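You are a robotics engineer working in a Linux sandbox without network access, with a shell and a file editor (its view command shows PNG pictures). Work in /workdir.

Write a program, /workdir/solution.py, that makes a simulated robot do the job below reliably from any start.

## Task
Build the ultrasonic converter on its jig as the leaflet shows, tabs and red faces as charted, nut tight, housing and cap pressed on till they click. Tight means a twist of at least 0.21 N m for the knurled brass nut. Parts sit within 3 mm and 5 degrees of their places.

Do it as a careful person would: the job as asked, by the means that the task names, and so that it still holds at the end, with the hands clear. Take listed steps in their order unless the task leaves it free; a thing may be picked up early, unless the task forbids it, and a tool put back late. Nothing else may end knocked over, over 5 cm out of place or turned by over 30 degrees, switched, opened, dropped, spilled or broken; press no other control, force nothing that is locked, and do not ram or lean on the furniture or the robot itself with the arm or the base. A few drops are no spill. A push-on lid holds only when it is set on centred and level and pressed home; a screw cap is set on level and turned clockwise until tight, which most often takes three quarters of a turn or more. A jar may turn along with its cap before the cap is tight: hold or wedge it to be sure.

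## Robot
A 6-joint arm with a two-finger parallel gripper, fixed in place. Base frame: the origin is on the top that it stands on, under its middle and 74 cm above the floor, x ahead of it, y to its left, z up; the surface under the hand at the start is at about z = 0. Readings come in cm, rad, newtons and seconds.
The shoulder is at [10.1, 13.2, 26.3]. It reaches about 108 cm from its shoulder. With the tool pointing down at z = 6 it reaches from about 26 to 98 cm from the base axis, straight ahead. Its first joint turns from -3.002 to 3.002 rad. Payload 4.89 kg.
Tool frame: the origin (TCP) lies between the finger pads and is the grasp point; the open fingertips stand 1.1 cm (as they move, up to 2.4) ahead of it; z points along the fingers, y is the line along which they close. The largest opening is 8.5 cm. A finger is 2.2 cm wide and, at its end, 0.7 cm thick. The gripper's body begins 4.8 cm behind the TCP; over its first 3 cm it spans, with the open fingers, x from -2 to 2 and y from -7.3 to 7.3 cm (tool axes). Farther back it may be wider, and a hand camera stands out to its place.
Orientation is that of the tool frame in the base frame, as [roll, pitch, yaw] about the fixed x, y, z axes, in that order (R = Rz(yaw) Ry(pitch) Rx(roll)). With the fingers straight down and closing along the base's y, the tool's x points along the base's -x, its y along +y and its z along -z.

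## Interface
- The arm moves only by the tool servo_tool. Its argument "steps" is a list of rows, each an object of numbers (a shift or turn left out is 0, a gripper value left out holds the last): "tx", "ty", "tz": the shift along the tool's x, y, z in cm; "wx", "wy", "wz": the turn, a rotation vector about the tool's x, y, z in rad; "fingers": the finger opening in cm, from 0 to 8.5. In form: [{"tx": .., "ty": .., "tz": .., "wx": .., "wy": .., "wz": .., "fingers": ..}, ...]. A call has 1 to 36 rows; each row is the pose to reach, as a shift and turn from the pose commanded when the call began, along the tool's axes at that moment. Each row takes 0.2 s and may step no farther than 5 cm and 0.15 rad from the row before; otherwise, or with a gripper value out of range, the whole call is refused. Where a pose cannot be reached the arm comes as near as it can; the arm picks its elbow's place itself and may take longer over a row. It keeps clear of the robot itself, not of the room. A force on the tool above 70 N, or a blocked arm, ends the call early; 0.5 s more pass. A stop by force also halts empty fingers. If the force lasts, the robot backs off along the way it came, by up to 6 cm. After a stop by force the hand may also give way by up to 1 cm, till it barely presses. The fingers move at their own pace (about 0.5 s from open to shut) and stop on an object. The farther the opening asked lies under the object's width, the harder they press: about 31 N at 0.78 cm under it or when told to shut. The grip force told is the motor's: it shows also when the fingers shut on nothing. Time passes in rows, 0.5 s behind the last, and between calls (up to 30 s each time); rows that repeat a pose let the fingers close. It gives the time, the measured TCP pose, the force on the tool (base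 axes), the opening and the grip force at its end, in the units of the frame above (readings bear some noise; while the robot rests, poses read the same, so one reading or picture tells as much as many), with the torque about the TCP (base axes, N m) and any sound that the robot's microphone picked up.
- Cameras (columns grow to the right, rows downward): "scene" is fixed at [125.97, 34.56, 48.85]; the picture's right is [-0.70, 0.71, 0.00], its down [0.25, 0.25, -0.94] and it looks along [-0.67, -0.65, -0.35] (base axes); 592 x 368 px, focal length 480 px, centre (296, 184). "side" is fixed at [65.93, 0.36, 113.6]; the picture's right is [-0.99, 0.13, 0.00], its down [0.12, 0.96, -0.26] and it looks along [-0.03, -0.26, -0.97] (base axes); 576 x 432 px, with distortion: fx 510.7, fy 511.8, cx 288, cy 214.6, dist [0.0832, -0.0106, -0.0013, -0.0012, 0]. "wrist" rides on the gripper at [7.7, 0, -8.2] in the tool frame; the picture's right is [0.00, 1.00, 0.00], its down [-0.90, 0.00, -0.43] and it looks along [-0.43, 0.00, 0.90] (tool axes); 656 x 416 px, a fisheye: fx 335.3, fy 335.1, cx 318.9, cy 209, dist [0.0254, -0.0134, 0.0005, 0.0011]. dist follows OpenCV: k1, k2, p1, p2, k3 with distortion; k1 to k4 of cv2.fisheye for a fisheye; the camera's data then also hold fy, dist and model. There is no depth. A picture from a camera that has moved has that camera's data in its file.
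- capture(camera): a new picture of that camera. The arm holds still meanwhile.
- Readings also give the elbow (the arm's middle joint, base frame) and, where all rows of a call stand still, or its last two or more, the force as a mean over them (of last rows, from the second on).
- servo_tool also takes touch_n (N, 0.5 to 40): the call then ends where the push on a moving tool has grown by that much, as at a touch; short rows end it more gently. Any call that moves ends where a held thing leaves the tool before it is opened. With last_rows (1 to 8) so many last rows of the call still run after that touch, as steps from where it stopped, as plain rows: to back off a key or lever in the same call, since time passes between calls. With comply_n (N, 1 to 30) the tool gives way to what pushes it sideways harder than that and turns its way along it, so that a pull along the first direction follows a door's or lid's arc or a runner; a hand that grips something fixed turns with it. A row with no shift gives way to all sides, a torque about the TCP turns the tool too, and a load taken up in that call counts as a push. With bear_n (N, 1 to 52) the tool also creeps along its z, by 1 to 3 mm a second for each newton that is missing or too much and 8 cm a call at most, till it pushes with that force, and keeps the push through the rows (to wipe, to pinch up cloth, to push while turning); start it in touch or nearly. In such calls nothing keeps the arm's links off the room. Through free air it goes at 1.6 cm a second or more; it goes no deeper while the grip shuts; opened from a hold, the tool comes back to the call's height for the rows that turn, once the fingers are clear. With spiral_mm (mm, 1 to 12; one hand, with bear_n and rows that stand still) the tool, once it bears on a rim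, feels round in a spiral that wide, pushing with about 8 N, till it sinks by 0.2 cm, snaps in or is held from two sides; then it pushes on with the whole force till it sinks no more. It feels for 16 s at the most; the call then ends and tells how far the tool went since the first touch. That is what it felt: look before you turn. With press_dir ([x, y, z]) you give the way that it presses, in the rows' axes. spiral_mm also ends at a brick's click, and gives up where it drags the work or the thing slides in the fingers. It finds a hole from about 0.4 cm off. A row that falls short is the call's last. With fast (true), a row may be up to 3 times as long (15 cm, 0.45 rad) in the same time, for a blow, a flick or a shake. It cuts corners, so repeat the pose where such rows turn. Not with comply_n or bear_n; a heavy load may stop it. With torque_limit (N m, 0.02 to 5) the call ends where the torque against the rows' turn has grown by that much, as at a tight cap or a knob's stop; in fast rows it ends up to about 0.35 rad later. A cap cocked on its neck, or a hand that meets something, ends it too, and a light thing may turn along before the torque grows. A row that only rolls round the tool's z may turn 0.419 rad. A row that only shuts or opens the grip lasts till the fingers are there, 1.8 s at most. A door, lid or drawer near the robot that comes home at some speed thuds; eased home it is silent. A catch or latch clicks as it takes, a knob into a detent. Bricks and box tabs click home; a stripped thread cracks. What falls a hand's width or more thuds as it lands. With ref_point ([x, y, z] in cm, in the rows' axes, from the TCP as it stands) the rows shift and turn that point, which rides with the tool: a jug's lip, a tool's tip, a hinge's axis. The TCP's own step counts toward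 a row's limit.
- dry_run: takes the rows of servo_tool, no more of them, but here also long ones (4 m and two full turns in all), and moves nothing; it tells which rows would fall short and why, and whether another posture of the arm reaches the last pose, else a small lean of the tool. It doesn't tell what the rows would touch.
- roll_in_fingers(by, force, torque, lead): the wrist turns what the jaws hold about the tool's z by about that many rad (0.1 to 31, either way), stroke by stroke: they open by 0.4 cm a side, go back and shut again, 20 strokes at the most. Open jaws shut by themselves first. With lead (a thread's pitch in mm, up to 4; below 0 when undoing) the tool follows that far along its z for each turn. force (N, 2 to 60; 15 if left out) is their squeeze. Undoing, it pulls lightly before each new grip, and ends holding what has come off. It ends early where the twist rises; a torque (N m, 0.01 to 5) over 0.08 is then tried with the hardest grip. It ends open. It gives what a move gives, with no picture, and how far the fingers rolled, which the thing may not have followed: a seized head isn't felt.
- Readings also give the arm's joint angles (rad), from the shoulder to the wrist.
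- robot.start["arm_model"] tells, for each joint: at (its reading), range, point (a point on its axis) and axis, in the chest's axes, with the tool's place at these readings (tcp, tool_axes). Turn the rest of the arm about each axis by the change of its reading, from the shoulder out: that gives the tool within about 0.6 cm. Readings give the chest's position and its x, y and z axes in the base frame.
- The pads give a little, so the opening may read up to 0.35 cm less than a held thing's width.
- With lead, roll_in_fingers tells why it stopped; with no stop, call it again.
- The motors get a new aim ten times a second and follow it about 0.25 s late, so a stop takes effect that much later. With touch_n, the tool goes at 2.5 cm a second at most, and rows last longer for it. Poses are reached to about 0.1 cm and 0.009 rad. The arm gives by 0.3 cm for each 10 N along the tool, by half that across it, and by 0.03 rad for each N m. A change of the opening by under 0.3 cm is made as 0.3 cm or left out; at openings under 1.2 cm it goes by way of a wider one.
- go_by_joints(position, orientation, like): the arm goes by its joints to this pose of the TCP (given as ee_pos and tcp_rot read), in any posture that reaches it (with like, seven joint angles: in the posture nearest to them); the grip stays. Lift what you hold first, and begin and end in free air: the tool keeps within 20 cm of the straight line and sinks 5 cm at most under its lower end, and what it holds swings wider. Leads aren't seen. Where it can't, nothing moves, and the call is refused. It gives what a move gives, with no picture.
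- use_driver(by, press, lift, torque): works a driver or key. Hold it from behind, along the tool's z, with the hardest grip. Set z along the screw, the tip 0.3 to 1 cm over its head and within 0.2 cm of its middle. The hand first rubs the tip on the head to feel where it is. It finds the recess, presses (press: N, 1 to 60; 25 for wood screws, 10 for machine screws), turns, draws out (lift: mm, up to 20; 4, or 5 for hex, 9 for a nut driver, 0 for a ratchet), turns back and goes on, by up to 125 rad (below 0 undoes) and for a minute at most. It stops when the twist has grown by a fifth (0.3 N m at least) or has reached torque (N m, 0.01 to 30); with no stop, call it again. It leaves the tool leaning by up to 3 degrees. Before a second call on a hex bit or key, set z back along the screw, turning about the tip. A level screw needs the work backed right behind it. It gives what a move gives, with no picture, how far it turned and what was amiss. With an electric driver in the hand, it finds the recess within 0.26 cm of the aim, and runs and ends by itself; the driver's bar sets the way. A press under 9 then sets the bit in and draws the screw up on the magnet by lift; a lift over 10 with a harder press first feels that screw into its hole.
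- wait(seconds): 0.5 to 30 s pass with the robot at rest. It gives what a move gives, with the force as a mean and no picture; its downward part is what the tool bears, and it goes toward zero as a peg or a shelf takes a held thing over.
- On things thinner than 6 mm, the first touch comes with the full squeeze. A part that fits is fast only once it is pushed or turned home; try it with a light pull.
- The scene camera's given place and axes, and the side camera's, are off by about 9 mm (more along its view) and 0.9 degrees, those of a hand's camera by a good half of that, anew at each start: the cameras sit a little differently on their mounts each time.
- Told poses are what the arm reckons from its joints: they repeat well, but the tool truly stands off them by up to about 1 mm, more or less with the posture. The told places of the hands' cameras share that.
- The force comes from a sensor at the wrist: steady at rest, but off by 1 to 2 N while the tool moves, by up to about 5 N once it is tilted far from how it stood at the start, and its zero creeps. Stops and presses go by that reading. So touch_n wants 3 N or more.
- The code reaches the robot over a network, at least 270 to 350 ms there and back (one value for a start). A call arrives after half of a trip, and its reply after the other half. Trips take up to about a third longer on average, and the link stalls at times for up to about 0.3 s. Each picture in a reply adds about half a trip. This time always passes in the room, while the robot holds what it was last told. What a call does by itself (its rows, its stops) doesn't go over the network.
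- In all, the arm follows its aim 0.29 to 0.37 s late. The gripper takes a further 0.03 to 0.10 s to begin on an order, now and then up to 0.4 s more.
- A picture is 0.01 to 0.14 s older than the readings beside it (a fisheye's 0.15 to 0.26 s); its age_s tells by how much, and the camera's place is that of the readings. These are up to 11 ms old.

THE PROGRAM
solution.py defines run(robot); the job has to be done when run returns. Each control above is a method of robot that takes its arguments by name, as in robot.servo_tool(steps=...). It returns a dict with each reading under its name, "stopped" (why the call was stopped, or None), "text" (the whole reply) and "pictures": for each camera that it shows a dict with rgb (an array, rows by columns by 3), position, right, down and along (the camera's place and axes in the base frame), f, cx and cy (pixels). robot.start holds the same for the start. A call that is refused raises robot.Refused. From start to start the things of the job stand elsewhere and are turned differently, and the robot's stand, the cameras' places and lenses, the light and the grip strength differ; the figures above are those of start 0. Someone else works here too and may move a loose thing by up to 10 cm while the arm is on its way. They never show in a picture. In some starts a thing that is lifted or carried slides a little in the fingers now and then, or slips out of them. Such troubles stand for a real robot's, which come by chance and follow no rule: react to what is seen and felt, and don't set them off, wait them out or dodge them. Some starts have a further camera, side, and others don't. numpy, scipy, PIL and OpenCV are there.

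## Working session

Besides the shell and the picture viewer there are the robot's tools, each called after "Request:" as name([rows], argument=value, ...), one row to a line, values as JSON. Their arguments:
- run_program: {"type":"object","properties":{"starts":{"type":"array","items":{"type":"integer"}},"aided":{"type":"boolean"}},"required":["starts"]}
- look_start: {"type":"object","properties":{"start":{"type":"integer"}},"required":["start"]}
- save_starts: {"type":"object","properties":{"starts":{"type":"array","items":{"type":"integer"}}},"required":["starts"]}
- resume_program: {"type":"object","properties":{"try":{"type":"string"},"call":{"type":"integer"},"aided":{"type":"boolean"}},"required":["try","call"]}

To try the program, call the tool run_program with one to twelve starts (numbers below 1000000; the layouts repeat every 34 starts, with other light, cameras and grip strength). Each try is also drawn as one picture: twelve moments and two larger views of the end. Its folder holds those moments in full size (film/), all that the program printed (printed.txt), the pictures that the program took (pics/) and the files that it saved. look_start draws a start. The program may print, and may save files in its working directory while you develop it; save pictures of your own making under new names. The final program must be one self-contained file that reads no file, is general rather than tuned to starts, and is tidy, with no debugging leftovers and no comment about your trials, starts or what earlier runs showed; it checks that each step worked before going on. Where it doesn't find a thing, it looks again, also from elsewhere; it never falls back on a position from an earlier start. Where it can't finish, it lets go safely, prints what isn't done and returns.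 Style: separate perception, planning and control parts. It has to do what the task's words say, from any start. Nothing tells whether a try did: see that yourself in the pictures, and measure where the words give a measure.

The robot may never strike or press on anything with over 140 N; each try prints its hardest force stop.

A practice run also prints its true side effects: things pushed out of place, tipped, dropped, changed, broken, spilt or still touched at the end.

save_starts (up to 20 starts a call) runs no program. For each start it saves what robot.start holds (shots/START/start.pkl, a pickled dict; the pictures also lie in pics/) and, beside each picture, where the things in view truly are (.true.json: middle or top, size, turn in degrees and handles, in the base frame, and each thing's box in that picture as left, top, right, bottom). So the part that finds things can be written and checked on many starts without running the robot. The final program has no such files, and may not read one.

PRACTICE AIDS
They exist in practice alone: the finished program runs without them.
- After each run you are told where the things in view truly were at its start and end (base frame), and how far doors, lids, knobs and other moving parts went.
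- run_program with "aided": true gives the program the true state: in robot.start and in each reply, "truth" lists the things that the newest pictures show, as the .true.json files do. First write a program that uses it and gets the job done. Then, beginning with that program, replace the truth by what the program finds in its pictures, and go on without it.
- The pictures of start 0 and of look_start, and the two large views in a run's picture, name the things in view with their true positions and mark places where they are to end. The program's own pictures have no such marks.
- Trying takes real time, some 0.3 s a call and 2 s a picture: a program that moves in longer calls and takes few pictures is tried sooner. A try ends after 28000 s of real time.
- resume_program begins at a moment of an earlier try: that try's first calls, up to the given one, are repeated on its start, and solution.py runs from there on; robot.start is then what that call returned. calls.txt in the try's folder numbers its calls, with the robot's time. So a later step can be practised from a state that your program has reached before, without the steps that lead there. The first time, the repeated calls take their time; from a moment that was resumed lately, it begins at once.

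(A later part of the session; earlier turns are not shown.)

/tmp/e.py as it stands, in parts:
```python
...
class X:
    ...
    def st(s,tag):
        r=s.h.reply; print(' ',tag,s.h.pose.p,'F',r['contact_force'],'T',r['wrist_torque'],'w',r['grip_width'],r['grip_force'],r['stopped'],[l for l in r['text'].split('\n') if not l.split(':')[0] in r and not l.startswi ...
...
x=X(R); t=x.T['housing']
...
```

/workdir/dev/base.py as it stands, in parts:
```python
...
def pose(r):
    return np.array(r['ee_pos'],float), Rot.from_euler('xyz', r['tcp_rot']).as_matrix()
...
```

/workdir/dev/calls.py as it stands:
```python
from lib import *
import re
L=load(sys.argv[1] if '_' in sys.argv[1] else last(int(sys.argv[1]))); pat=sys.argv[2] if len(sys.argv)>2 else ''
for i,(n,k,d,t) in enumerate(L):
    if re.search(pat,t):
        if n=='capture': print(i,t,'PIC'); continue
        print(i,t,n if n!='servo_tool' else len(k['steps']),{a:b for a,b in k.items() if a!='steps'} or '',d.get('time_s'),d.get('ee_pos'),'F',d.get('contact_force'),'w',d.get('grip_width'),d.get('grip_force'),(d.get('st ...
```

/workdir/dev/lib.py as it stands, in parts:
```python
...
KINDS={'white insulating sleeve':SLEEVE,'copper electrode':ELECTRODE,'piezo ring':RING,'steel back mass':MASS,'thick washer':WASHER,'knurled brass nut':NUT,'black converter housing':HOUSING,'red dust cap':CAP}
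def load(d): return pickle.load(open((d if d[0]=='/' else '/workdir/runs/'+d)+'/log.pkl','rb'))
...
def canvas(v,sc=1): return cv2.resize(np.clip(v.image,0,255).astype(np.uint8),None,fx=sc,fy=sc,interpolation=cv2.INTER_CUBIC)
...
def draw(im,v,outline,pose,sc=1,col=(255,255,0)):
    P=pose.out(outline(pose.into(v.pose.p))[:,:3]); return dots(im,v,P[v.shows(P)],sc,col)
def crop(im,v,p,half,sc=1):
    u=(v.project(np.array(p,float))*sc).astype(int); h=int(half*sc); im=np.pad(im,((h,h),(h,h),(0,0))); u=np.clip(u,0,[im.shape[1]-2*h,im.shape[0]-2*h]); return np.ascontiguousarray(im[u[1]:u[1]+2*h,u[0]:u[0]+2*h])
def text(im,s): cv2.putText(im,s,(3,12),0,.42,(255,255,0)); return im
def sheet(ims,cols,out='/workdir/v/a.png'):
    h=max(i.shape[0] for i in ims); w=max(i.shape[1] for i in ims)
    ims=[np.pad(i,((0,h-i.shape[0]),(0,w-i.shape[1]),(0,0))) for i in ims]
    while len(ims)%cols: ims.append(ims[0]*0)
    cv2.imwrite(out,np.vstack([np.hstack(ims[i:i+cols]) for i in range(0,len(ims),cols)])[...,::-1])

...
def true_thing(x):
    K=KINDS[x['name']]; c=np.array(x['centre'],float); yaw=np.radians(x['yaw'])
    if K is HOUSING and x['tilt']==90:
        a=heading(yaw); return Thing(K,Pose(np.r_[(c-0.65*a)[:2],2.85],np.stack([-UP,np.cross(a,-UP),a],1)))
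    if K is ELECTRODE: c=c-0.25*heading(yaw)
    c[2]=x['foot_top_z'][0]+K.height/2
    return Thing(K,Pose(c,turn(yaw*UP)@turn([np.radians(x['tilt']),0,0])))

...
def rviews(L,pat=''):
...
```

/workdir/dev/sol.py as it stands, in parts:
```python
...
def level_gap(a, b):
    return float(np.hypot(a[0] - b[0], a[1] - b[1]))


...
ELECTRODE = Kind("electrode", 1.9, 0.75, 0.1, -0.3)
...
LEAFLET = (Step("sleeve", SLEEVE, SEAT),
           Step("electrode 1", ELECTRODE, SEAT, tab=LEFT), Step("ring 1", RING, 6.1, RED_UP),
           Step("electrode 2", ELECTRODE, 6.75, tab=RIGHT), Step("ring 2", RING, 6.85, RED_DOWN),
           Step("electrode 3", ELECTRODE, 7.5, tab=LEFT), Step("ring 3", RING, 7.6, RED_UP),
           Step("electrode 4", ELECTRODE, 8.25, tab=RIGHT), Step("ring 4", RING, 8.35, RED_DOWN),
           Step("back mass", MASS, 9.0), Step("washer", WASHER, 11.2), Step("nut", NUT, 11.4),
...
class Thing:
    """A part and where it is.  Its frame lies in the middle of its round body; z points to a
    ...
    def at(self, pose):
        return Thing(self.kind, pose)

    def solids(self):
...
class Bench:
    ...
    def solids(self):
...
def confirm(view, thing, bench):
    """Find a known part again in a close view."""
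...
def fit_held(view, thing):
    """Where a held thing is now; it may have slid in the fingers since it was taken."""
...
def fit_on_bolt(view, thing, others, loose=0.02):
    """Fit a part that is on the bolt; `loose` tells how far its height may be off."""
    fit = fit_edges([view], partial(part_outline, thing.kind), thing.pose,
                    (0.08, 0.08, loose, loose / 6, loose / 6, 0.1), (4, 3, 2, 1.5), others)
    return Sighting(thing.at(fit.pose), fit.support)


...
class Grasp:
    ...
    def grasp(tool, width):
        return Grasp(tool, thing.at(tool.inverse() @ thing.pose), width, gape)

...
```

View /workdir/runs/015_start0/film.png

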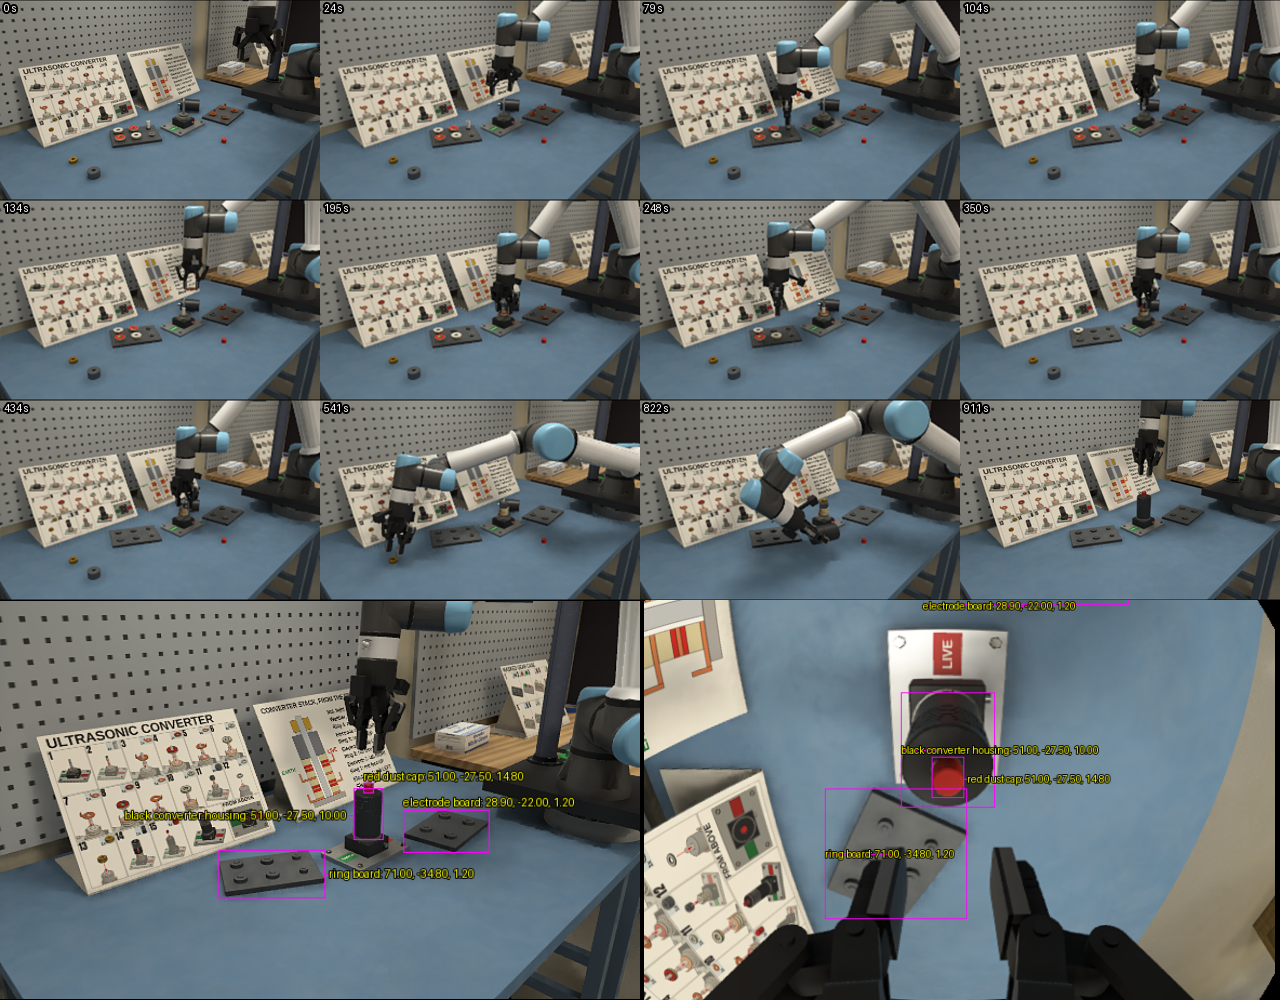

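```bash
cd /workdir/dev; python calls.py 0 'sleeve|electrode 1|ring 1|nut|housing|cap' | cut -c1-210
```

```text
28 sleeve:fetch/_approach/travel 9  72.3 [64.34, -34.56, 13.05] F [0.2, 0.0, 0.2] w 2.85 0.1  
29 sleeve:fetch/_approach/look PIC
30 sleeve:fetch/_take/straight 3 {'touch_n': 8} 75.7 [64.23, -34.5, 8.6] F [0.0, -0.1, 0.3] w 2.85 0.1  
31 sleeve:fetch/_take/straight 10 {'touch_n': 5} 78.7 [64.4, -34.53, 6.02] F [0.3, 0.9, 1.1] w 2.85 0.0  
32 sleeve:fetch/_take/fingers 3  80.4 [64.38, -34.52, 6.01] F [0.4, 0.3, -0.3] w 1.35 20.2  
33 sleeve:fetch/_take 8  82.9 [64.28, -34.59, 13.02] F [0.5, -0.3, -0.5] w 1.35 20.1  
34 sleeve:_aim/travel 9  85.7 [51.09, -27.5, 19.45] F [0.7, -0.3, -0.4] w 1.35 20.0  
35 sleeve:_aim/straight 2 {'touch_n': 8} 87.4 [51.11, -27.53, 18.03] F [0.9, -0.2, 0.4] w 1.35 20.1  
36 sleeve:_aim/_check_load/look PIC
37 sleeve:_stack/_thread_on/straight 3 {'touch_n': 4} 89.5 [50.98, -27.53, 17.23] F [0.0, -0.2, -0.8] w 1.35 19.8  
38 sleeve:_stack/_thread_on/feel_down/straight 12 {'touch_n': 3} 92.4 [51.04, -27.53, 16.75] F [1.5, -0.1, 0.3] w 1.35 19.7 stopped in row 10: the force on the tool changed by as much  
39 sleeve:_stack/_thread_on/feel_down/shift/straight 2  93.8 [51.01, -27.54, 17.04] F [0.1, 0.1, -0.5] w 1.35 20.2  
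40 sleeve:_stack/_thread_on/feel_down/straight 2  95.1 [51.07, -27.61, 17.05] F [0.5, 0.1, 0.0] w 1.35 20.1  
41 sleeve:_stack/_thread_on/feel_down/straight 10 {'touch_n': 3} 98.0 [51.11, -27.51, 16.52] F [0.4, 0.7, 0.2] w 1.35 20.3  
42 sleeve:_stack/_thread_on/feel_down/straight 34 {'touch_n': 4} 103.7 [51.07, -27.47, 12.15] F [1.0, -0.2, -0.5] w 1.35 20.0 stopped in row 24: the force on the tool changed by as much  
43 sleeve:_stack/_thread_on/feel_down/shift/straight 2  105.0 [51.1, -27.49, 12.47] F [0.6, -0.1, -0.5] w 1.35 20.2  
44 sleeve:_stack/_thread_on/feel_down/straight 2  106.4 [51.12, -27.51, 12.46] F [0.2, -0.6, -0.1] w 1.35 19.9  
45 sleeve:_stack/_thread_on/feel_down/straight 14 {'touch_n': 4} 110.1 [51.13, -27.51, 9.98] F [-1.5, 1.1, 0.4] w 1.35 19.6  
46 sleeve:_stack/_let_go/fingers 3  111.8 [51.21, -27.45, 9.98] F [0.6, -0.3, 0.1] w 2.92 0.1  
47 sleeve:_stack/look PIC
48 sleeve:_rise_clear/shift/straight 7  114.7 [51.18, -27.45, 17.53] F [0.3, -0.2, -0.7] w 2.92 0.2  
49 electrode 1:fetch/_approach/travel 6  117.1 [34.15, -24.4, 10.91] F [0.8, 0.3, 0.5] w 5.33 0.1  
50 electrode 1:fetch/_approach/look PIC
51 electrode 1:fetch/_take/straight 3 {'touch_n': 8} 120.5 [34.14, -24.39, 6.5] F [0.3, 0.1, 0.1] w 5.33 0.1  
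52 electrode 1:fetch/_take/straight 10 {'touch_n': 5} 123.4 [34.14, -24.38, 3.92] F [0.1, -0.1, 0.6] w 5.33 0.1  
53 electrode 1:fetch/_take/fingers 3  125.5 [34.14, -24.38, 3.92] F [0.2, -0.1, 0.6] w 3.8 17.8  
54 electrode 1:fetch/_take 8  128.1 [34.12, -24.47, 10.98] F [0.2, 0.3, -0.9] w 3.8 17.7  
55 electrode 1:_aim/travel 23  133.9 [46.77, -27.49, 17.7] F [0.4, 0.0, -0.5] w 3.75 17.6  
56 electrode 1:_aim/travel 7  136.2 [51.05, -27.55, 17.36] F [-0.4, -0.4, -0.2] w 3.75 17.7  
57 electrode 1:_aim/straight 2 {'touch_n': 8} 138.0 [51.03, -27.58, 15.97] F [0.5, 0.3, 0.0] w 3.75 17.2  
58 electrode 1:_aim/_check_load/look PIC
59 electrode 1:_stack/_thread_on/straight 3 {'touch_n': 4} 140.0 [50.92, -27.44, 15.18] F [0.6, 0.7, 0.0] w 3.75 17.3  
60 electrode 1:_stack/_thread_on/feel_down/straight 13 {'touch_n': 3} 143.5 [50.93, -27.48, 14.4] F [0.1, 0.0, 0.6] w 3.75 17.7  
61 electrode 1:_stack/_thread_on/straight 8 {'touch_n': 4} 146.1 [50.88, -27.49, 11.06] F [0.9, 0.8, -0.2] w 3.75 17.8  
62 electrode 1:_stack/_thread_on/feel_down/straight 13 {'touch_n': 3} 149.6 [50.92, -27.5, 10.29] F [0.2, 0.2, -0.1] w 3.75 17.5  
63 electrode 1:_stack/_thread_on/feel_down/straight 11 {'touch_n': 4} 152.7 [50.93, -27.5, 8.39] F [-0.2, -0.4, -0.2] w 3.75 17.6  
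64 electrode 1:_stack/_let_go/fingers 3  154.5 [50.94, -27.51, 8.39] F [0.0, 0.7, 0.4] w 5.28 0.1  
65 electrode 1:_stack/look PIC
66 electrode 1:_rise_clear/shift/straight 8  157.5 [50.89, -27.46, 17.51] F [0.1, -0.3, -0.5] w 5.28 0.1  
67 ring 1:fetch/_approach/travel 17  162.4 [69.57, -37.51, 11.36] F [0.3, 0.9, 0.2] w 5.28 0.1  
68 ring 1:fetch/_approach/look PIC
69 ring 1:fetch/_take/straight 3 {'touch_n': 8} 165.9 [69.65, -37.46, 6.81] F [-0.1, 0.3, 0.5] w 5.28 0.0  
70 ring 1:fetch/_take/straight 10 {'touch_n': 5} 168.8 [69.55, -37.45, 4.32] F [0.5, 0.2, 1.0] w 5.28 0.2  
71 ring 1:fetch/_take/fingers 3  170.6 [69.56, -37.45, 4.34] F [-0.1, 0.0, 1.4] w 3.8 18.0  
72 ring 1:fetch/_take 7  172.9 [69.58, -37.44, 11.3] F [0.0, -0.7, -0.9] w 3.8 18.0  
73 ring 1:_aim/travel 13  176.6 [51.02, -27.56, 17.81] F [0.3, 1.2, 0.2] w 3.8 18.0  
74 ring 1:_aim/straight 2 {'touch_n': 8} 178.3 [51.04, -27.55, 16.36] F [0.6, -0.3, 0.3] w 3.8 18.2  
75 ring 1:_aim/_check_load/look PIC
76 ring 1:_stack/_thread_on/straight 3 {'touch_n': 4} 180.4 [51.01, -27.51, 15.54] F [0.5, 0.6, -0.4] w 3.8 17.8  
77 ring 1:_stack/_thread_on/feel_down/straight 12 {'touch_n': 3} 183.7 [51.01, -27.51, 14.84] F [0.6, 0.2, -0.3] w 3.8 18.1  
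78 ring 1:_stack/_thread_on/straight 8 {'touch_n': 4} 186.3 [51.01, -27.51, 11.47] F [0.4, 0.6, -0.1] w 3.8 18.2  
79 ring 1:_stack/_thread_on/feel_down/straight 13 {'touch_n': 3} 189.8 [51.0, -27.47, 10.73] F [-0.1, 0.6, -0.1] w 3.8 18.0  
80 ring 1:_stack/_thread_on/feel_down/straight 13 {'touch_n': 4} 193.3 [51.0, -27.45, 8.47] F [0.8, 0.9, 1.8] w 3.8 17.7  
81 ring 1:_stack/_let_go/fingers 3  195.0 [51.01, -27.44, 8.34] F [0.7, 1.1, -0.3] w 5.33 0.1  
82 ring 1:_stack/look PIC
83 ring 1:_rise_clear/shift/straight 8  198.1 [51.05, -27.49, 17.55] F [-0.3, 0.7, -0.8] w 5.33 0.1  
237 nut:fetch/_approach/travel 22  535.8 [91.76, -37.01, 10.04] F [-0.3, 1.9, -0.3] w 4.28 0.1  
238 nut:fetch/_approach/travel 2  537.1 [93.18, -36.76, 9.28] F [-1.1, 1.0, -0.4] w 4.28 0.1  
239 nut:fetch/_approach/look PIC
240 nut:fetch/_take/straight 3 {'touch_n': 8} 540.5 [94.76, -36.33, 5.02] F [-0.5, 0.9, 0.3] w 4.28 0.1  
241 nut:fetch/_take/straight 10 {'touch_n': 5} 543.5 [95.56, -36.17, 2.69] F [-0.8, 1.4, 0.6] w 4.28 0.0  
242 nut:fetch/_take/fingers 3  545.4 [95.56, -36.17, 2.7] F [-0.9, 1.1, 0.8] w 2.8 18.5  
243 nut:fetch/_take 7  547.8 [93.66, -36.67, 9.33] F [-0.1, 1.0, -1.1] w 2.8 18.4  
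244 nut:fetch/_park/travel 21  553.0 [63.41, -12.85, 5.91] F [1.7, -0.3, -0.6] w 2.75 17.0  
245 nut:fetch/_park/_check_load/look PIC
246 nut:fetch/_park/straight 2 {'touch_n': 6} 555.6 [63.41, -12.68, 3.52] F [0.8, 0.7, -0.4] w 2.75 17.2  
247 nut:fetch/_park/straight 17 {'touch_n': 3} 559.0 [63.51, -12.67, 2.72] F [1.5, 0.5, 0.1] w 2.75 17.7 stopped in row 13: the force on the tool changed by as much  
248 nut:fetch/_park/shift/straight 2  560.4 [63.51, -12.67, 2.86] F [1.3, 0.6, -0.3] w 2.75 17.3  
249 nut:fetch/_park/_let_go/fingers 3  562.1 [63.52, -12.67, 2.86] F [1.2, 0.3, 1.1] w 4.33 0.0  
250 nut:fetch/_park/straight 6  564.2 [65.77, -13.46, 9.37] F [0.6, 0.1, -0.6] w 4.33 0.0  
251 nut:fetch/_approach/travel 4  566.5 [63.19, -12.58, 9.64] F [0.0, 1.1, -0.1] w 4.33 0.1  
252 nut:fetch/_approach/look PIC
253 nut:fetch/_take/straight 3 {'touch_n': 8} 569.9 [62.95, -12.46, 5.07] F [0.0, 0.9, 0.5] w 4.33 0.0  
254 nut:fetch/_take/straight 10 {'touch_n': 5} 572.8 [63.12, -12.49, 2.61] F [0.6, 0.9, 0.3] w 4.33 0.0  
255 nut:fetch/_take/fingers 3  574.6 [63.13, -12.51, 2.63] F [0.8, 0.9, 0.5] w 2.75 17.8  
256 nut:fetch/_take 7  576.9 [63.08, -12.52, 9.59] F [0.0, 0.7, -0.3] w 2.73 17.5  
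257 nut:_aim/travel 9  579.8 [51.12, -27.56, 18.13] F [0.0, 0.4, -0.4] w 2.73 16.9  
258 nut:_aim/straight 2 {'touch_n': 8} 581.6 [51.08, -27.57, 16.66] F [-0.1, 1.0, -0.3] w 2.73 17.1  
259 nut:_aim/_check_load/look PIC
260 nut:_screw_on/_thread_on/straight 3 {'touch_n': 4} 583.6 [51.04, -27.48, 15.86] F [0.5, 0.8, 0.2] w 2.73 16.6  
261 nut:_screw_on/_thread_on/feel_down/straight 12 {'touch_n': 3} 587.0 [50.99, -27.47, 15.1] F [0.5, 0.4, -0.7] w 2.73 16.4  
262 nut:_screw_on/_thread_on/feel_down/straight 2 {'touch_n': 4} 588.3 [51.0, -27.49, 14.98] F [0.0, -0.9, -0.2] w 2.73 16.3  
263 nut:_screw_on/_let_go/fingers 3  590.0 [51.0, -27.46, 14.97] F [-0.1, 0.7, 0.2] w 4.25 0.1  
264 nut:_screw_on/screw roll_in_fingers {'by': 12.566370614359172, 'force': 20, 'torque': 0.33, 'lead': 1.5} 631.9 [50.95, -27.47, 14.69] F [0.3, 0.8, 0.3] w 4.12 0.0  
265 nut:_screw_on/look PIC
266 nut:_screw_on/straight 2  633.8 [50.99, -27.51, 14.7] F [0.1, 1.1, -0.2] w 4.12 0.1  
267 nut:_screw_on/screw roll_in_fingers {'by': 12.566370614359172, 'force': 20, 'torque': 0.33, 'lead': 1.5} 684.1 [51.02, -27.57, 14.41] F [0.7, 0.9, 0.0] w 4.12 0.1  
268 nut:_screw_on/look PIC
269 nut:_screw_on/straight 2  685.9 [50.95, -27.46, 14.43] F [0.5, 1.2, -0.3] w 4.12 0.1  
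270 nut:_screw_on/screw roll_in_fingers {'by': 12.566370614359172, 'force': 20, 'torque': 0.33, 'lead': 1.5} 735.7 [51.09, -27.53, 14.1] F [0.0, 0.9, -0.1] w 4.12 0.1  
271 nut:_screw_on/look PIC
272 nut:_screw_on/straight 2  737.5 [51.02, -27.47, 14.08] F [0.4, 0.7, 0.6] w 4.12 0.1  
273 nut:_screw_on/screw roll_in_fingers {'by': 12.566370614359172, 'force': 20, 'torque': 0.33, 'lead': 1.5} 758.4 [51.04, -27.52, 14.09] F [0.8, 1.0, -0.2] w 4.12 0.0 the twist at the wrist rose to the torque 
274 nut:_screw_on/look PIC
275 nut:_rise_clear/shift/straight 4  760.6 [51.03, -27.51, 17.5] F [-0.1, 0.4, -0.7] w 4.15 0.0  
276 housing:fetch/_approach/travel 9  763.6 [35.82, -37.78, 9.9] F [0.7, 1.2, 0.4] w 7.25 0.0  
277 housing:fetch/_approach/look PIC
278 housing:fetch/_take/straight 3 {'touch_n': 8} 767.0 [35.83, -37.77, 5.47] F [0.3, 0.9, 0.5] w 7.25 0.1  
279 housing:fetch/_take/straight 10 {'touch_n': 5} 770.0 [35.77, -37.77, 2.89] F [-0.2, 1.2, 0.3] w 7.25 0.0  
280 housing:fetch/_take/fingers 3  771.7 [35.76, -37.76, 2.89] F [0.1, 1.3, 0.3] w 5.65 30.6  
281 housing:fetch/_take 8  774.3 [35.75, -37.7, 9.89] F [0.4, 1.8, -2.3] w 5.65 29.7  
282 housing:fetch/_park/travel 19  779.4 [63.96, -12.99, 5.9] F [0.5, 1.2, -1.4] w 5.65 30.3  
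283 housing:fetch/_park/_check_load/look PIC
284 housing:fetch/_park/straight 2 {'touch_n': 6} 782.0 [63.82, -12.83, 3.81] F [0.5, 1.5, -0.8] w 5.65 29.8  
285 housing:fetch/_park/straight 18 {'touch_n': 3} 785.4 [63.97, -12.86, 2.99] F [1.2, 1.5, 0.6] w 5.65 29.7 stopped in row 13: the force on the tool changed by as much  
286 housing:fetch/_park/shift/straight 2  786.8 [63.94, -12.85, 3.07] F [1.4, 1.1, -1.0] w 5.65 30.1  
287 housing:fetch/_park/_let_go/fingers 3  788.7 [63.94, -12.86, 3.07] F [1.2, 1.1, 0.3] w 7.28 0.5  
288 housing:fetch/_park/straight 6  790.8 [63.91, -12.82, 10.12] F [0.5, 0.4, -0.6] w 7.28 0.1  
289 housing:fetch/_choose/search/look_at/travel 5  793.0 [62.53, -13.33, 24.16] F [0.5, 0.9, -0.2] w 8.53 0.2  
290 housing:fetch/_choose/search/look_at/look PIC
291 housing:fetch/_choose/search/_take_stock/examine/look_at/travel 3  796.4 [64.14, -12.83, 19.26] F [0.3, 0.8, 0.1] w 8.53 0.1  
292 housing:fetch/_choose/search/_take_stock/examine/look_at/look PIC
293 housing:fetch/_choose/search/_take_stock/examine/look_at/travel 14  800.8 [63.3, -11.31, 19.35] F [1.1, 1.5, -0.4] w 8.53 0.0  
294 housing:fetch/_choose/search/_take_stock/examine/look_at/look PIC
295 housing:fetch/_choose/search/_take_stock/examine/look_at/travel 14  805.0 [64.11, -12.79, 19.24] F [0.1, 1.8, -0.3] w 8.53 0.0  
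296 housing:fetch/_choose/search/_take_stock/examine/look_at/look PIC
297 housing:fetch/_approach/travel 8  811.0 [70.02, -14.88, 7.39] F [3.2, -0.5, 0.4] w 7.25 0.0  
298 housing:fetch/_approach/look PIC
299 housing:fetch/_take/straight 3 {'touch_n': 8} 814.5 [66.54, -13.64, 4.33] F [4.0, -0.3, -0.2] w 7.25 0.1  
300 housing:fetch/_take/straight 10 {'touch_n': 5} 817.6 [64.72, -13.01, 2.84] F [3.3, -0.4, 0.2] w 7.25 0.0  
301 housing:fetch/_take/fingers 3  820.0 [64.74, -13.02, 2.79] F [2.8, -0.2, -0.3] w 5.6 29.7  
302 housing:fetch/_take 8  822.5 [68.68, -14.43, 7.81] F [2.4, 0.2, -0.6] w 5.6 29.8  
303 housing:fetch/_park/travel 17  827.0 [62.88, -12.36, 9.57] F [0.9, 2.1, 0.2] w 5.6 30.5  
304 housing:fetch/_park/_check_load/look PIC
305 housing:fetch/_park/straight 2 {'touch_n': 6} 829.5 [62.84, -12.45, 7.27] F [1.1, 1.9, -0.6] w 5.6 30.0  
306 housing:fetch/_park/straight 17 {'touch_n': 3} 833.1 [62.84, -12.44, 6.43] F [0.9, 1.9, 1.6] w 5.6 30.2 stopped in row 13: the force on the tool changed by as much  
307 housing:fetch/_park/shift/straight 2  834.4 [62.83, -12.43, 6.53] F [0.8, 2.0, 0.2] w 5.6 30.7  
308 housing:fetch/_park/_let_go/fingers 3  836.1 [62.82, -12.43, 6.53] F [1.0, 2.3, 1.4] w 7.25 0.0  
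309 housing:fetch/_park/straight 6  838.3 [59.27, -9.51, 11.8] F [0.5, 1.3, 0.9] w 7.25 0.1  
310 housing:fetch/_approach/travel 9  841.6 [63.08, -12.59, 14.38] F [0.2, 0.9, -0.5] w 7.25 0.0  
311 housing:fetch/_approach/look PIC
312 housing:fetch/_take/straight 3 {'touch_n': 8} 845.0 [62.93, -12.47, 9.88] F [0.2, 0.4, 0.2] w 7.25 0.1  
313 housing:fetch/_take/straight 10 {'touch_n': 5} 847.9 [62.94, -12.52, 7.37] F [0.3, 0.7, 0.6] w 7.25 0.1  
314 housing:fetch/_take/fingers 3  850.3 [62.94, -12.53, 7.39] F [0.5, 1.0, 0.7] w 5.6 30.5  
315 housing:fetch/_take 7  852.6 [62.87, -12.47, 14.34] F [0.3, 1.0, -2.2] w 5.6 30.2  
316 housing:_aim/travel 9  855.5 [51.06, -27.51, 22.91] F [0.8, 1.1, -0.9] w 5.6 30.2  
317 housing:_aim/straight 2 {'touch_n': 8} 857.2 [51.09, -27.52, 21.33] F [0.6, 1.1, -1.1] w 5.6 30.3  
318 housing:_aim/_check_load/look PIC
319 housing:_press_on/straight 3  859.3 [51.22, -27.55, 20.82] F [0.0, 1.5, -1.0] w 5.6 31.2  
320 housing:_press_on/feel_down/straight 35 {'touch_n': 5} 867.2 [51.12, -27.5, 12.4] F [2.2, 1.3, -1.0] w 5.6 30.3  
321 housing:_press_on/press 12 {'bear_n': 24} 870.5 [51.15, -27.52, 11.24] F [-0.6, 6.9, 17.7] w 5.53 28.0  snap
322 housing:_press_on/shift/straight 2  871.8 [51.15, -27.52, 11.24] F [1.0, 5.6, 10.2] w 5.53 27.3  
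323 housing:_press_on/_let_go/fingers 3  874.0 [51.15, -27.51, 11.24] F [0.3, 1.0, 0.3] w 7.28 0.0  
324 housing:_rise_clear/shift/straight 6  876.1 [51.02, -27.52, 17.05] F [0.6, 0.5, -0.5] w 7.28 0.0  
325 cap:fetch/_approach/travel 9  879.4 [50.07, -8.47, 9.79] F [0.8, 1.4, -0.2] w 3.27 0.0  
326 cap:fetch/_approach/look PIC
327 cap:fetch/_take/straight 3 {'touch_n': 8} 882.9 [50.06, -8.43, 5.33] F [0.6, 0.9, 0.1] w 3.27 0.1  
328 cap:fetch/_take/straight 10 {'touch_n': 5} 885.8 [50.09, -8.41, 2.86] F [0.4, 1.3, -0.3] w 3.27 0.0  
329 cap:fetch/_take/fingers 3  887.5 [50.09, -8.41, 2.86] F [0.2, 1.4, -0.3] w 1.8 18.1  
330 cap:fetch/_take 7  889.8 [50.06, -8.41, 9.8] F [0.4, 1.0, -0.6] w 1.8 18.1  
331 cap:_aim/travel 10  892.9 [51.0, -27.63, 20.31] F [0.3, 1.5, 0.0] w 1.8 18.5  
332 cap:_aim/straight 2 {'touch_n': 8} 894.6 [51.1, -27.56, 18.98] F [0.8, 1.3, 0.6] w 1.8 18.1  
333 cap:_aim/_check_load/look PIC
334 cap:_aim/straight 2 {'touch_n': 8} 896.4 [50.69, -27.5, 19.07] F [-0.6, 1.4, -0.1] w 1.8 18.5  
335 cap:_aim/_check_load/look PIC
336 cap:_press_on/straight 3  898.5 [50.69, -27.48, 18.51] F [0.2, 1.4, 0.3] w 1.8 17.9  
337 cap:_press_on/feel_down/straight 9 {'touch_n': 5} 901.2 [50.74, -27.59, 17.98] F [-0.2, 1.5, 0.0] w 1.8 18.3  
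338 cap:_press_on/press 12 {'bear_n': 14} 904.5 [50.91, -27.55, 16.63] F [-1.7, 3.5, 11.7] w 1.8 18.4  snap
339 cap:_press_on/shift/straight 2  905.8 [50.91, -27.54, 16.63] F [-0.3, 2.0, 3.4] w 1.8 17.7  
340 cap:_press_on/_let_go/fingers 3  907.6 [50.92, -27.53, 16.53] F [0.5, 0.9, 0.4] w 3.33 0.1  
341 cap:_rise_clear/shift/straight 4  909.3 [50.91, -27.49, 19.57] F [0.2, 1.3, -0.1] w 3.33 0.1  
```

```bash
cd /workdir/dev; python - <<'EOF'
from lib import *
L=load('015_start0'); V=rviews(L)
print(V[-1].truth[0])
print([x['name'] for x in V[-1].truth])
J=V[-1].bench.jig; print(J.p,np.degrees(J.yaw),V[-1].st['mount'])
for v in V:
    if '_stack/look' in v.tag or 'screw_on/look' in v.tag:
        print(v.tag,[(x['name'][-6:],x['centre'],x['yaw'],x['tilt']) for x in v.truth if level_gap(x['centre'],J.p)<1.5 and x['name'] in KINDS and (x['name']=='copper electrode' or x['centre'][2]>8.9)])
EOF
ls -la /workdir/runs/015_start0; ls -la --time-style=full-iso /workdir/runs/013_start*/log.pkl | head -12
```

```text
{'name': 'white insulating sleeve', 'centre': [51.0, -27.5, 7.5], 'size': [1.4, 1.4, 2.9], 'yaw': -165.0, 'tilt': 1, 'foot_top_z': [6.0, 8.9]}
['white insulating sleeve', 'copper electrode', 'piezo ring', 'copper electrode', 'piezo ring', 'copper electrode', 'piezo ring', 'copper electrode', 'piezo ring', 'steel back mass', 'thick washer', 'knurled brass nut', 'black converter housing', 'red dust cap', 'ring board', 'electrode board']
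[ 51.05 -27.55  -0.03] -179.99808485621904 [ 0.02 -0.22  0.46 -0.01  0.01 -0.  ]
sleeve:_stack/look []
electrode 1:_stack/look [('ctrode', [51.3, -27.5, 6.6], -4.0, 0)]
ring 1:_stack/look [('ctrode', [51.3, -27.5, 6.6], -4.0, 0)]
electrode 2:_stack/look [('ctrode', [51.3, -27.5, 6.6], -4.0, 0), ('ctrode', [50.8, -27.5, 7.3], -178.0, 0)]
ring 2:_stack/look [('ctrode', [51.3, -27.5, 6.6], -4.0, 0), ('ctrode', [50.8, -27.5, 7.3], -178.0, 0)]
electrode 3:_stack/look [('ctrode', [51.3, -27.4, 8.1], 1.0, 0), ('ctrode', [51.3, -27.5, 6.6], -4.0, 0), ('ctrode', [50.8, -27.5, 7.3], -178.0, 0)]
ring 3:_stack/look [('ctrode', [51.3, -27.4, 8.1], 1.0, 0), ('ctrode', [51.3, -27.5, 6.6], -4.0, 0), ('ctrode', [50.8, -27.5, 7.3], -178.0, 0)]
electrode 4:_stack/look [('ctrode', [51.3, -27.4, 8.1], 1.0, 0), ('ctrode', [51.3, -27.5, 6.6], -4.0, 0), ('ctrode', [50.8, -27.5, 7.3], -178.0, 0), ('ctrode', [50.7, -27.4, 8.8], 179.0, 0)]
ring 4:_stack/look [('ctrode', [51.3, -27.4, 8.1], 1.0, 0), ('ctrode', [51.3, -27.5, 6.6], -4.0, 0), ('ctrode', [50.8, -27.5, 7.3], -178.0, 0), ('ctrode', [50.7, -27.4, 8.8], 179.0, 0)]
back mass:_stack/look [('ctrode', [51.3, -27.4, 8.1], 1.0, 0), ('ctrode', [51.3, -27.5, 6.6], -4.0, 0), ('ctrode', [50.8, -27.5, 7.3], -178.0, 0), ('ctrode', [50.7, -27.4, 8.8], 179.0, 0), ('k mass', [51.0, -27.5, 10.1], -144.0, 0)]
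washer:_stack/look [('ctrode', [51.3, -27.4, 8.1], 1.0, 0), ('ctrode', [51.3, -27.5, 6.6], -4.0, 0), ('ctrode', [50.8, -27.5, 7.3], -178.0, 0), ('ctrode', [50.7, -27.4, 8.8], 179.0, 0), ('k mass', [51.0, -27.5, 10.1], -144.0, 0), ('washer', [51.0, -27.5, 11.3], -179.0, 0)]
nut:_screw_on/look [('ctrode', [51.3, -27.4, 8.1], 1.0, 0), ('ctrode', [51.3, -27.5, 6.6], -4.0, 0), ('ctrode', [50.8, -27.5, 7.3], -178.0, 0), ('ctrode', [50.7, -27.4, 8.8], 179.0, 0), ('k mass', [51.0, -27.5, 10.1], -144.0, 0), ('washer', [51.0, -27.5, 11.3], -179.0, 0), ('ss nut', [51.0, -27.5, 12.6], 135.0, 0)]
nut:_screw_on/look [('ctrode', [51.3, -27.4, 8.1], 1.0, 0), ('ctrode', [51.3, -27.5, 6.6], -4.0, 0), ('ctrode', [50.8, -27.5, 7.3], -178.0, 0), ('ctrode', [50.7, -27.4, 8.8], 179.0, 0), ('k mass', [51.0, -27.5, 10.1], -144.0, 0), ('washer', [51.0, -27.5, 11.3], -179.0, 0), ('ss nut', [51.0, -27.5, 12.3], 135.0, 0)]
nut:_screw_on/look [('ctrode', [51.3, -27.4, 8.1], 1.0, 0), ('ctrode', [51.3, -27.5, 6.6], -4.0, 0), ('ctrode', [50.8, -27.5, 7.3], -178.0, 0), ('ctrode', [50.7, -27.4, 8.8], 179.0, 0), ('k mass', [51.0, -27.5, 10.1], -144.0, 0), ('washer', [51.0, -27.5, 11.3], -179.0, 0), ('ss nut', [51.0, -27.5, 12.0], 136.0, 0)]
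nut:_screw_on/look [('ctrode', [51.3, -27.4, 8.1], 1.0, 0), ('ctrode', [51.3, -27.5, 6.6], -4.0, 0), ('ctrode', [50.8, -27.5, 7.3], -178.0, 0), ('ctrode', [50.7, -27.4, 8.8], 179.0, 0), ('k mass', [51.0, -27.5, 10.1], -144.0, 0), ('washer', [51.0, -27.5, 11.3], -179.0, 0), ('ss nut', [51.0, -27.5, 12.0], 123.0, 0)]
total 63248
drwxr-xr-x  4 agent agent     4096 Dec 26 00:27 .
drwxr-xr-x 26 agent agent     4096 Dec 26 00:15 ..
-rw-r--r--  1 agent agent     7512 Jan  1  1970 calls.txt
drwxr-xr-x  2 agent agent     4096 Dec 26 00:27 film
-rw-r--r--  1 agent agent  1584597 Jan  1  1970 film.png
-rw-r--r--  1 agent agent 63054789 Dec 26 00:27 log.pkl
drwxr-xr-x  2 agent agent     4096 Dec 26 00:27 pics
-rw-r--r--  1 agent agent      172 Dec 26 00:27 printed.txt
-rw-r--r--  1 agent agent    90748 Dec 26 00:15 solution.py
-rw-r--r-- 1 agent agent 18694391 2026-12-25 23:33:38.809109964 +0000 /workdir/runs/013_start0/log.pkl
-rw-r--r-- 1 agent agent 18695066 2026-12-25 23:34:30.445111851 +0000 /workdir/runs/013_start1/log.pkl
-rw-r--r-- 1 agent agent 18695119 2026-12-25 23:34:14.537111270 +0000 /workdir/runs/013_start10/log.pkl
-rw-r--r-- 1 agent agent 18693975 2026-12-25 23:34:28.293111772 +0000 /workdir/runs/013_start11/log.pkl
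-rw-r--r-- 1 agent agent 18713938 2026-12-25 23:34:49.649112553 +0000 /workdir/runs/013_start2/log.pkl
-rw-r--r-- 1 agent agent 18694800 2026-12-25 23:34:11.949111175 +0000 /workdir/runs/013_start3/log.pkl
-rw-r--r-- 1 agent agent 19520113 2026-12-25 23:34:10.397111118 +0000 /workdir/runs/013_start4/log.pkl
-rw-r--r-- 1 agent agent 28582484 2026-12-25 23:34:29.097111802 +0000 /workdir/runs/013_start5/log.pkl
-rw-r--r-- 1 agent agent 18694585 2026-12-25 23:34:27.213111733 +0000 /workdir/runs/013_start6/log.pkl
-rw-r--r-- 1 agent agent 19535076 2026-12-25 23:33:58.493110683 +0000 /workdir/runs/013_start7/log.pkl
-rw-r--r-- 1 agent agent 19521292 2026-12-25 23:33:50.621110396 +0000 /workdir/runs/013_start8/log.pkl
-rw-r--r-- 1 agent agent 18695517 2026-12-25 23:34:07.741111021 +0000 /workdir/runs/013_start9/log.pkl
```

```bash
cd /workdir/dev; df -h /workdir | tail -1; cat > d1.py <<'EOF'
from lib import *
L=load(sys.argv[1]); V=rviews(L,'electrode.*(check_load|_stack/look|_approach)')
ims=[]
for v in V:
    J=v.bench.jig
    E=[x for x in v.truth if x['name']=='copper electrode']
    ref=v.hand.p
    x=min(E,key=lambda x:np.linalg.norm(np.array(x['centre'])-(ref+v.hand.axis*(9 if 'approach' in v.tag else 2))))
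    T=true_thing(x)
    if 'check_load' in v.tag:
        t=v.grasp.load.at(v.hand@v.grasp.load.pose); f,_,_=fit_held(v,t); est=f.pose; sc=f.support
    elif 'approach' in v.tag:
        t=min([t for t in v.bench.loose if t.kind is ELECTRODE],key=lambda t:level_gap(t.pose.p,T.pose.p)); s=confirm(v,t,v.bench); est=s.thing.pose; sc=s.score
    else:
        st=[s for s in LEAFLET if v.tag.startswith(s.name)][0]; t=Thing(ELECTRODE,J@st.seat); s=fit_on_bolt(v,t,v.bench.solids(),0.3); est=s.thing.pose; sc=s.score
    print(v.tag[:28],'prior %.1f est %.1f true %.0f'%tuple(np.degrees([t.pose.yaw,est.yaw,T.pose.yaw])),est.p-T.pose.p,'%.2f'%sc)
    im=draw(canvas(v,3),v,partial(part_outline,ELECTRODE),est,3); ims.append(text(crop(im,v,est.p,70,3),v.tag[:30]))
sheet(ims,3)
EOF
python d1.py 015_start0
```

```text
/dev/vda        252G  2.4G   79G   3% /
electrode 1:fetch/_approach/ prior -160.7 est -160.3 true -161 [ 0.09  0.01 -0.  ] 0.87
electrode 1:_aim/_check_load prior 0.1 est 1.3 true -3 [-0.02 -0.05  0.06] 0.73
electrode 1:_stack/look prior 0.0 est -0.5 true -4 [ 0.03 -0.09 -0.13] 0.52
electrode 2:fetch/_approach/ prior 23.0 est 22.0 true 22 [ 0.04 -0.09 -0.  ] 0.70
electrode 2:_aim/_check_load prior -180.0 est -174.7 true -175 [ 0.1  -0.07  0.17] 0.81
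electrode 2:_aim/_check_load prior -179.7 est -179.5 true -180 [ 0.02 -0.08  0.16] 0.84
electrode 2:_stack/look prior -180.0 est -179.0 true -178 [ 0.02 -0.    0.06] 0.82
electrode 3:fetch/_approach/ prior -5.0 est -4.7 true -5 [ 0.   -0.09 -0.  ] 0.83
electrode 3:_aim/_check_load prior -0.0 est 0.1 true 0 [ 0.17 -0.02  0.  ] 0.77
electrode 3:_stack/look prior 0.0 est 0.0 true 1 [ 0.04 -0.08 -0.07] 0.89
electrode 4:fetch/_approach/ prior 179.6 est 179.3 true 179 [ 0.06 -0.01 -0.  ] 0.91
electrode 4:_aim/_check_load prior -179.9 est 179.4 true 180 [-0.03 -0.1   0.07] 0.82
electrode 4:_aim/_check_load prior 179.5 est 179.7 true 180 [-0.02 -0.08 -0.06] 0.83
electrode 4:_stack/look prior -180.0 est -180.0 true 179 [ 0.07 -0.06 -0.  ] 0.86
```

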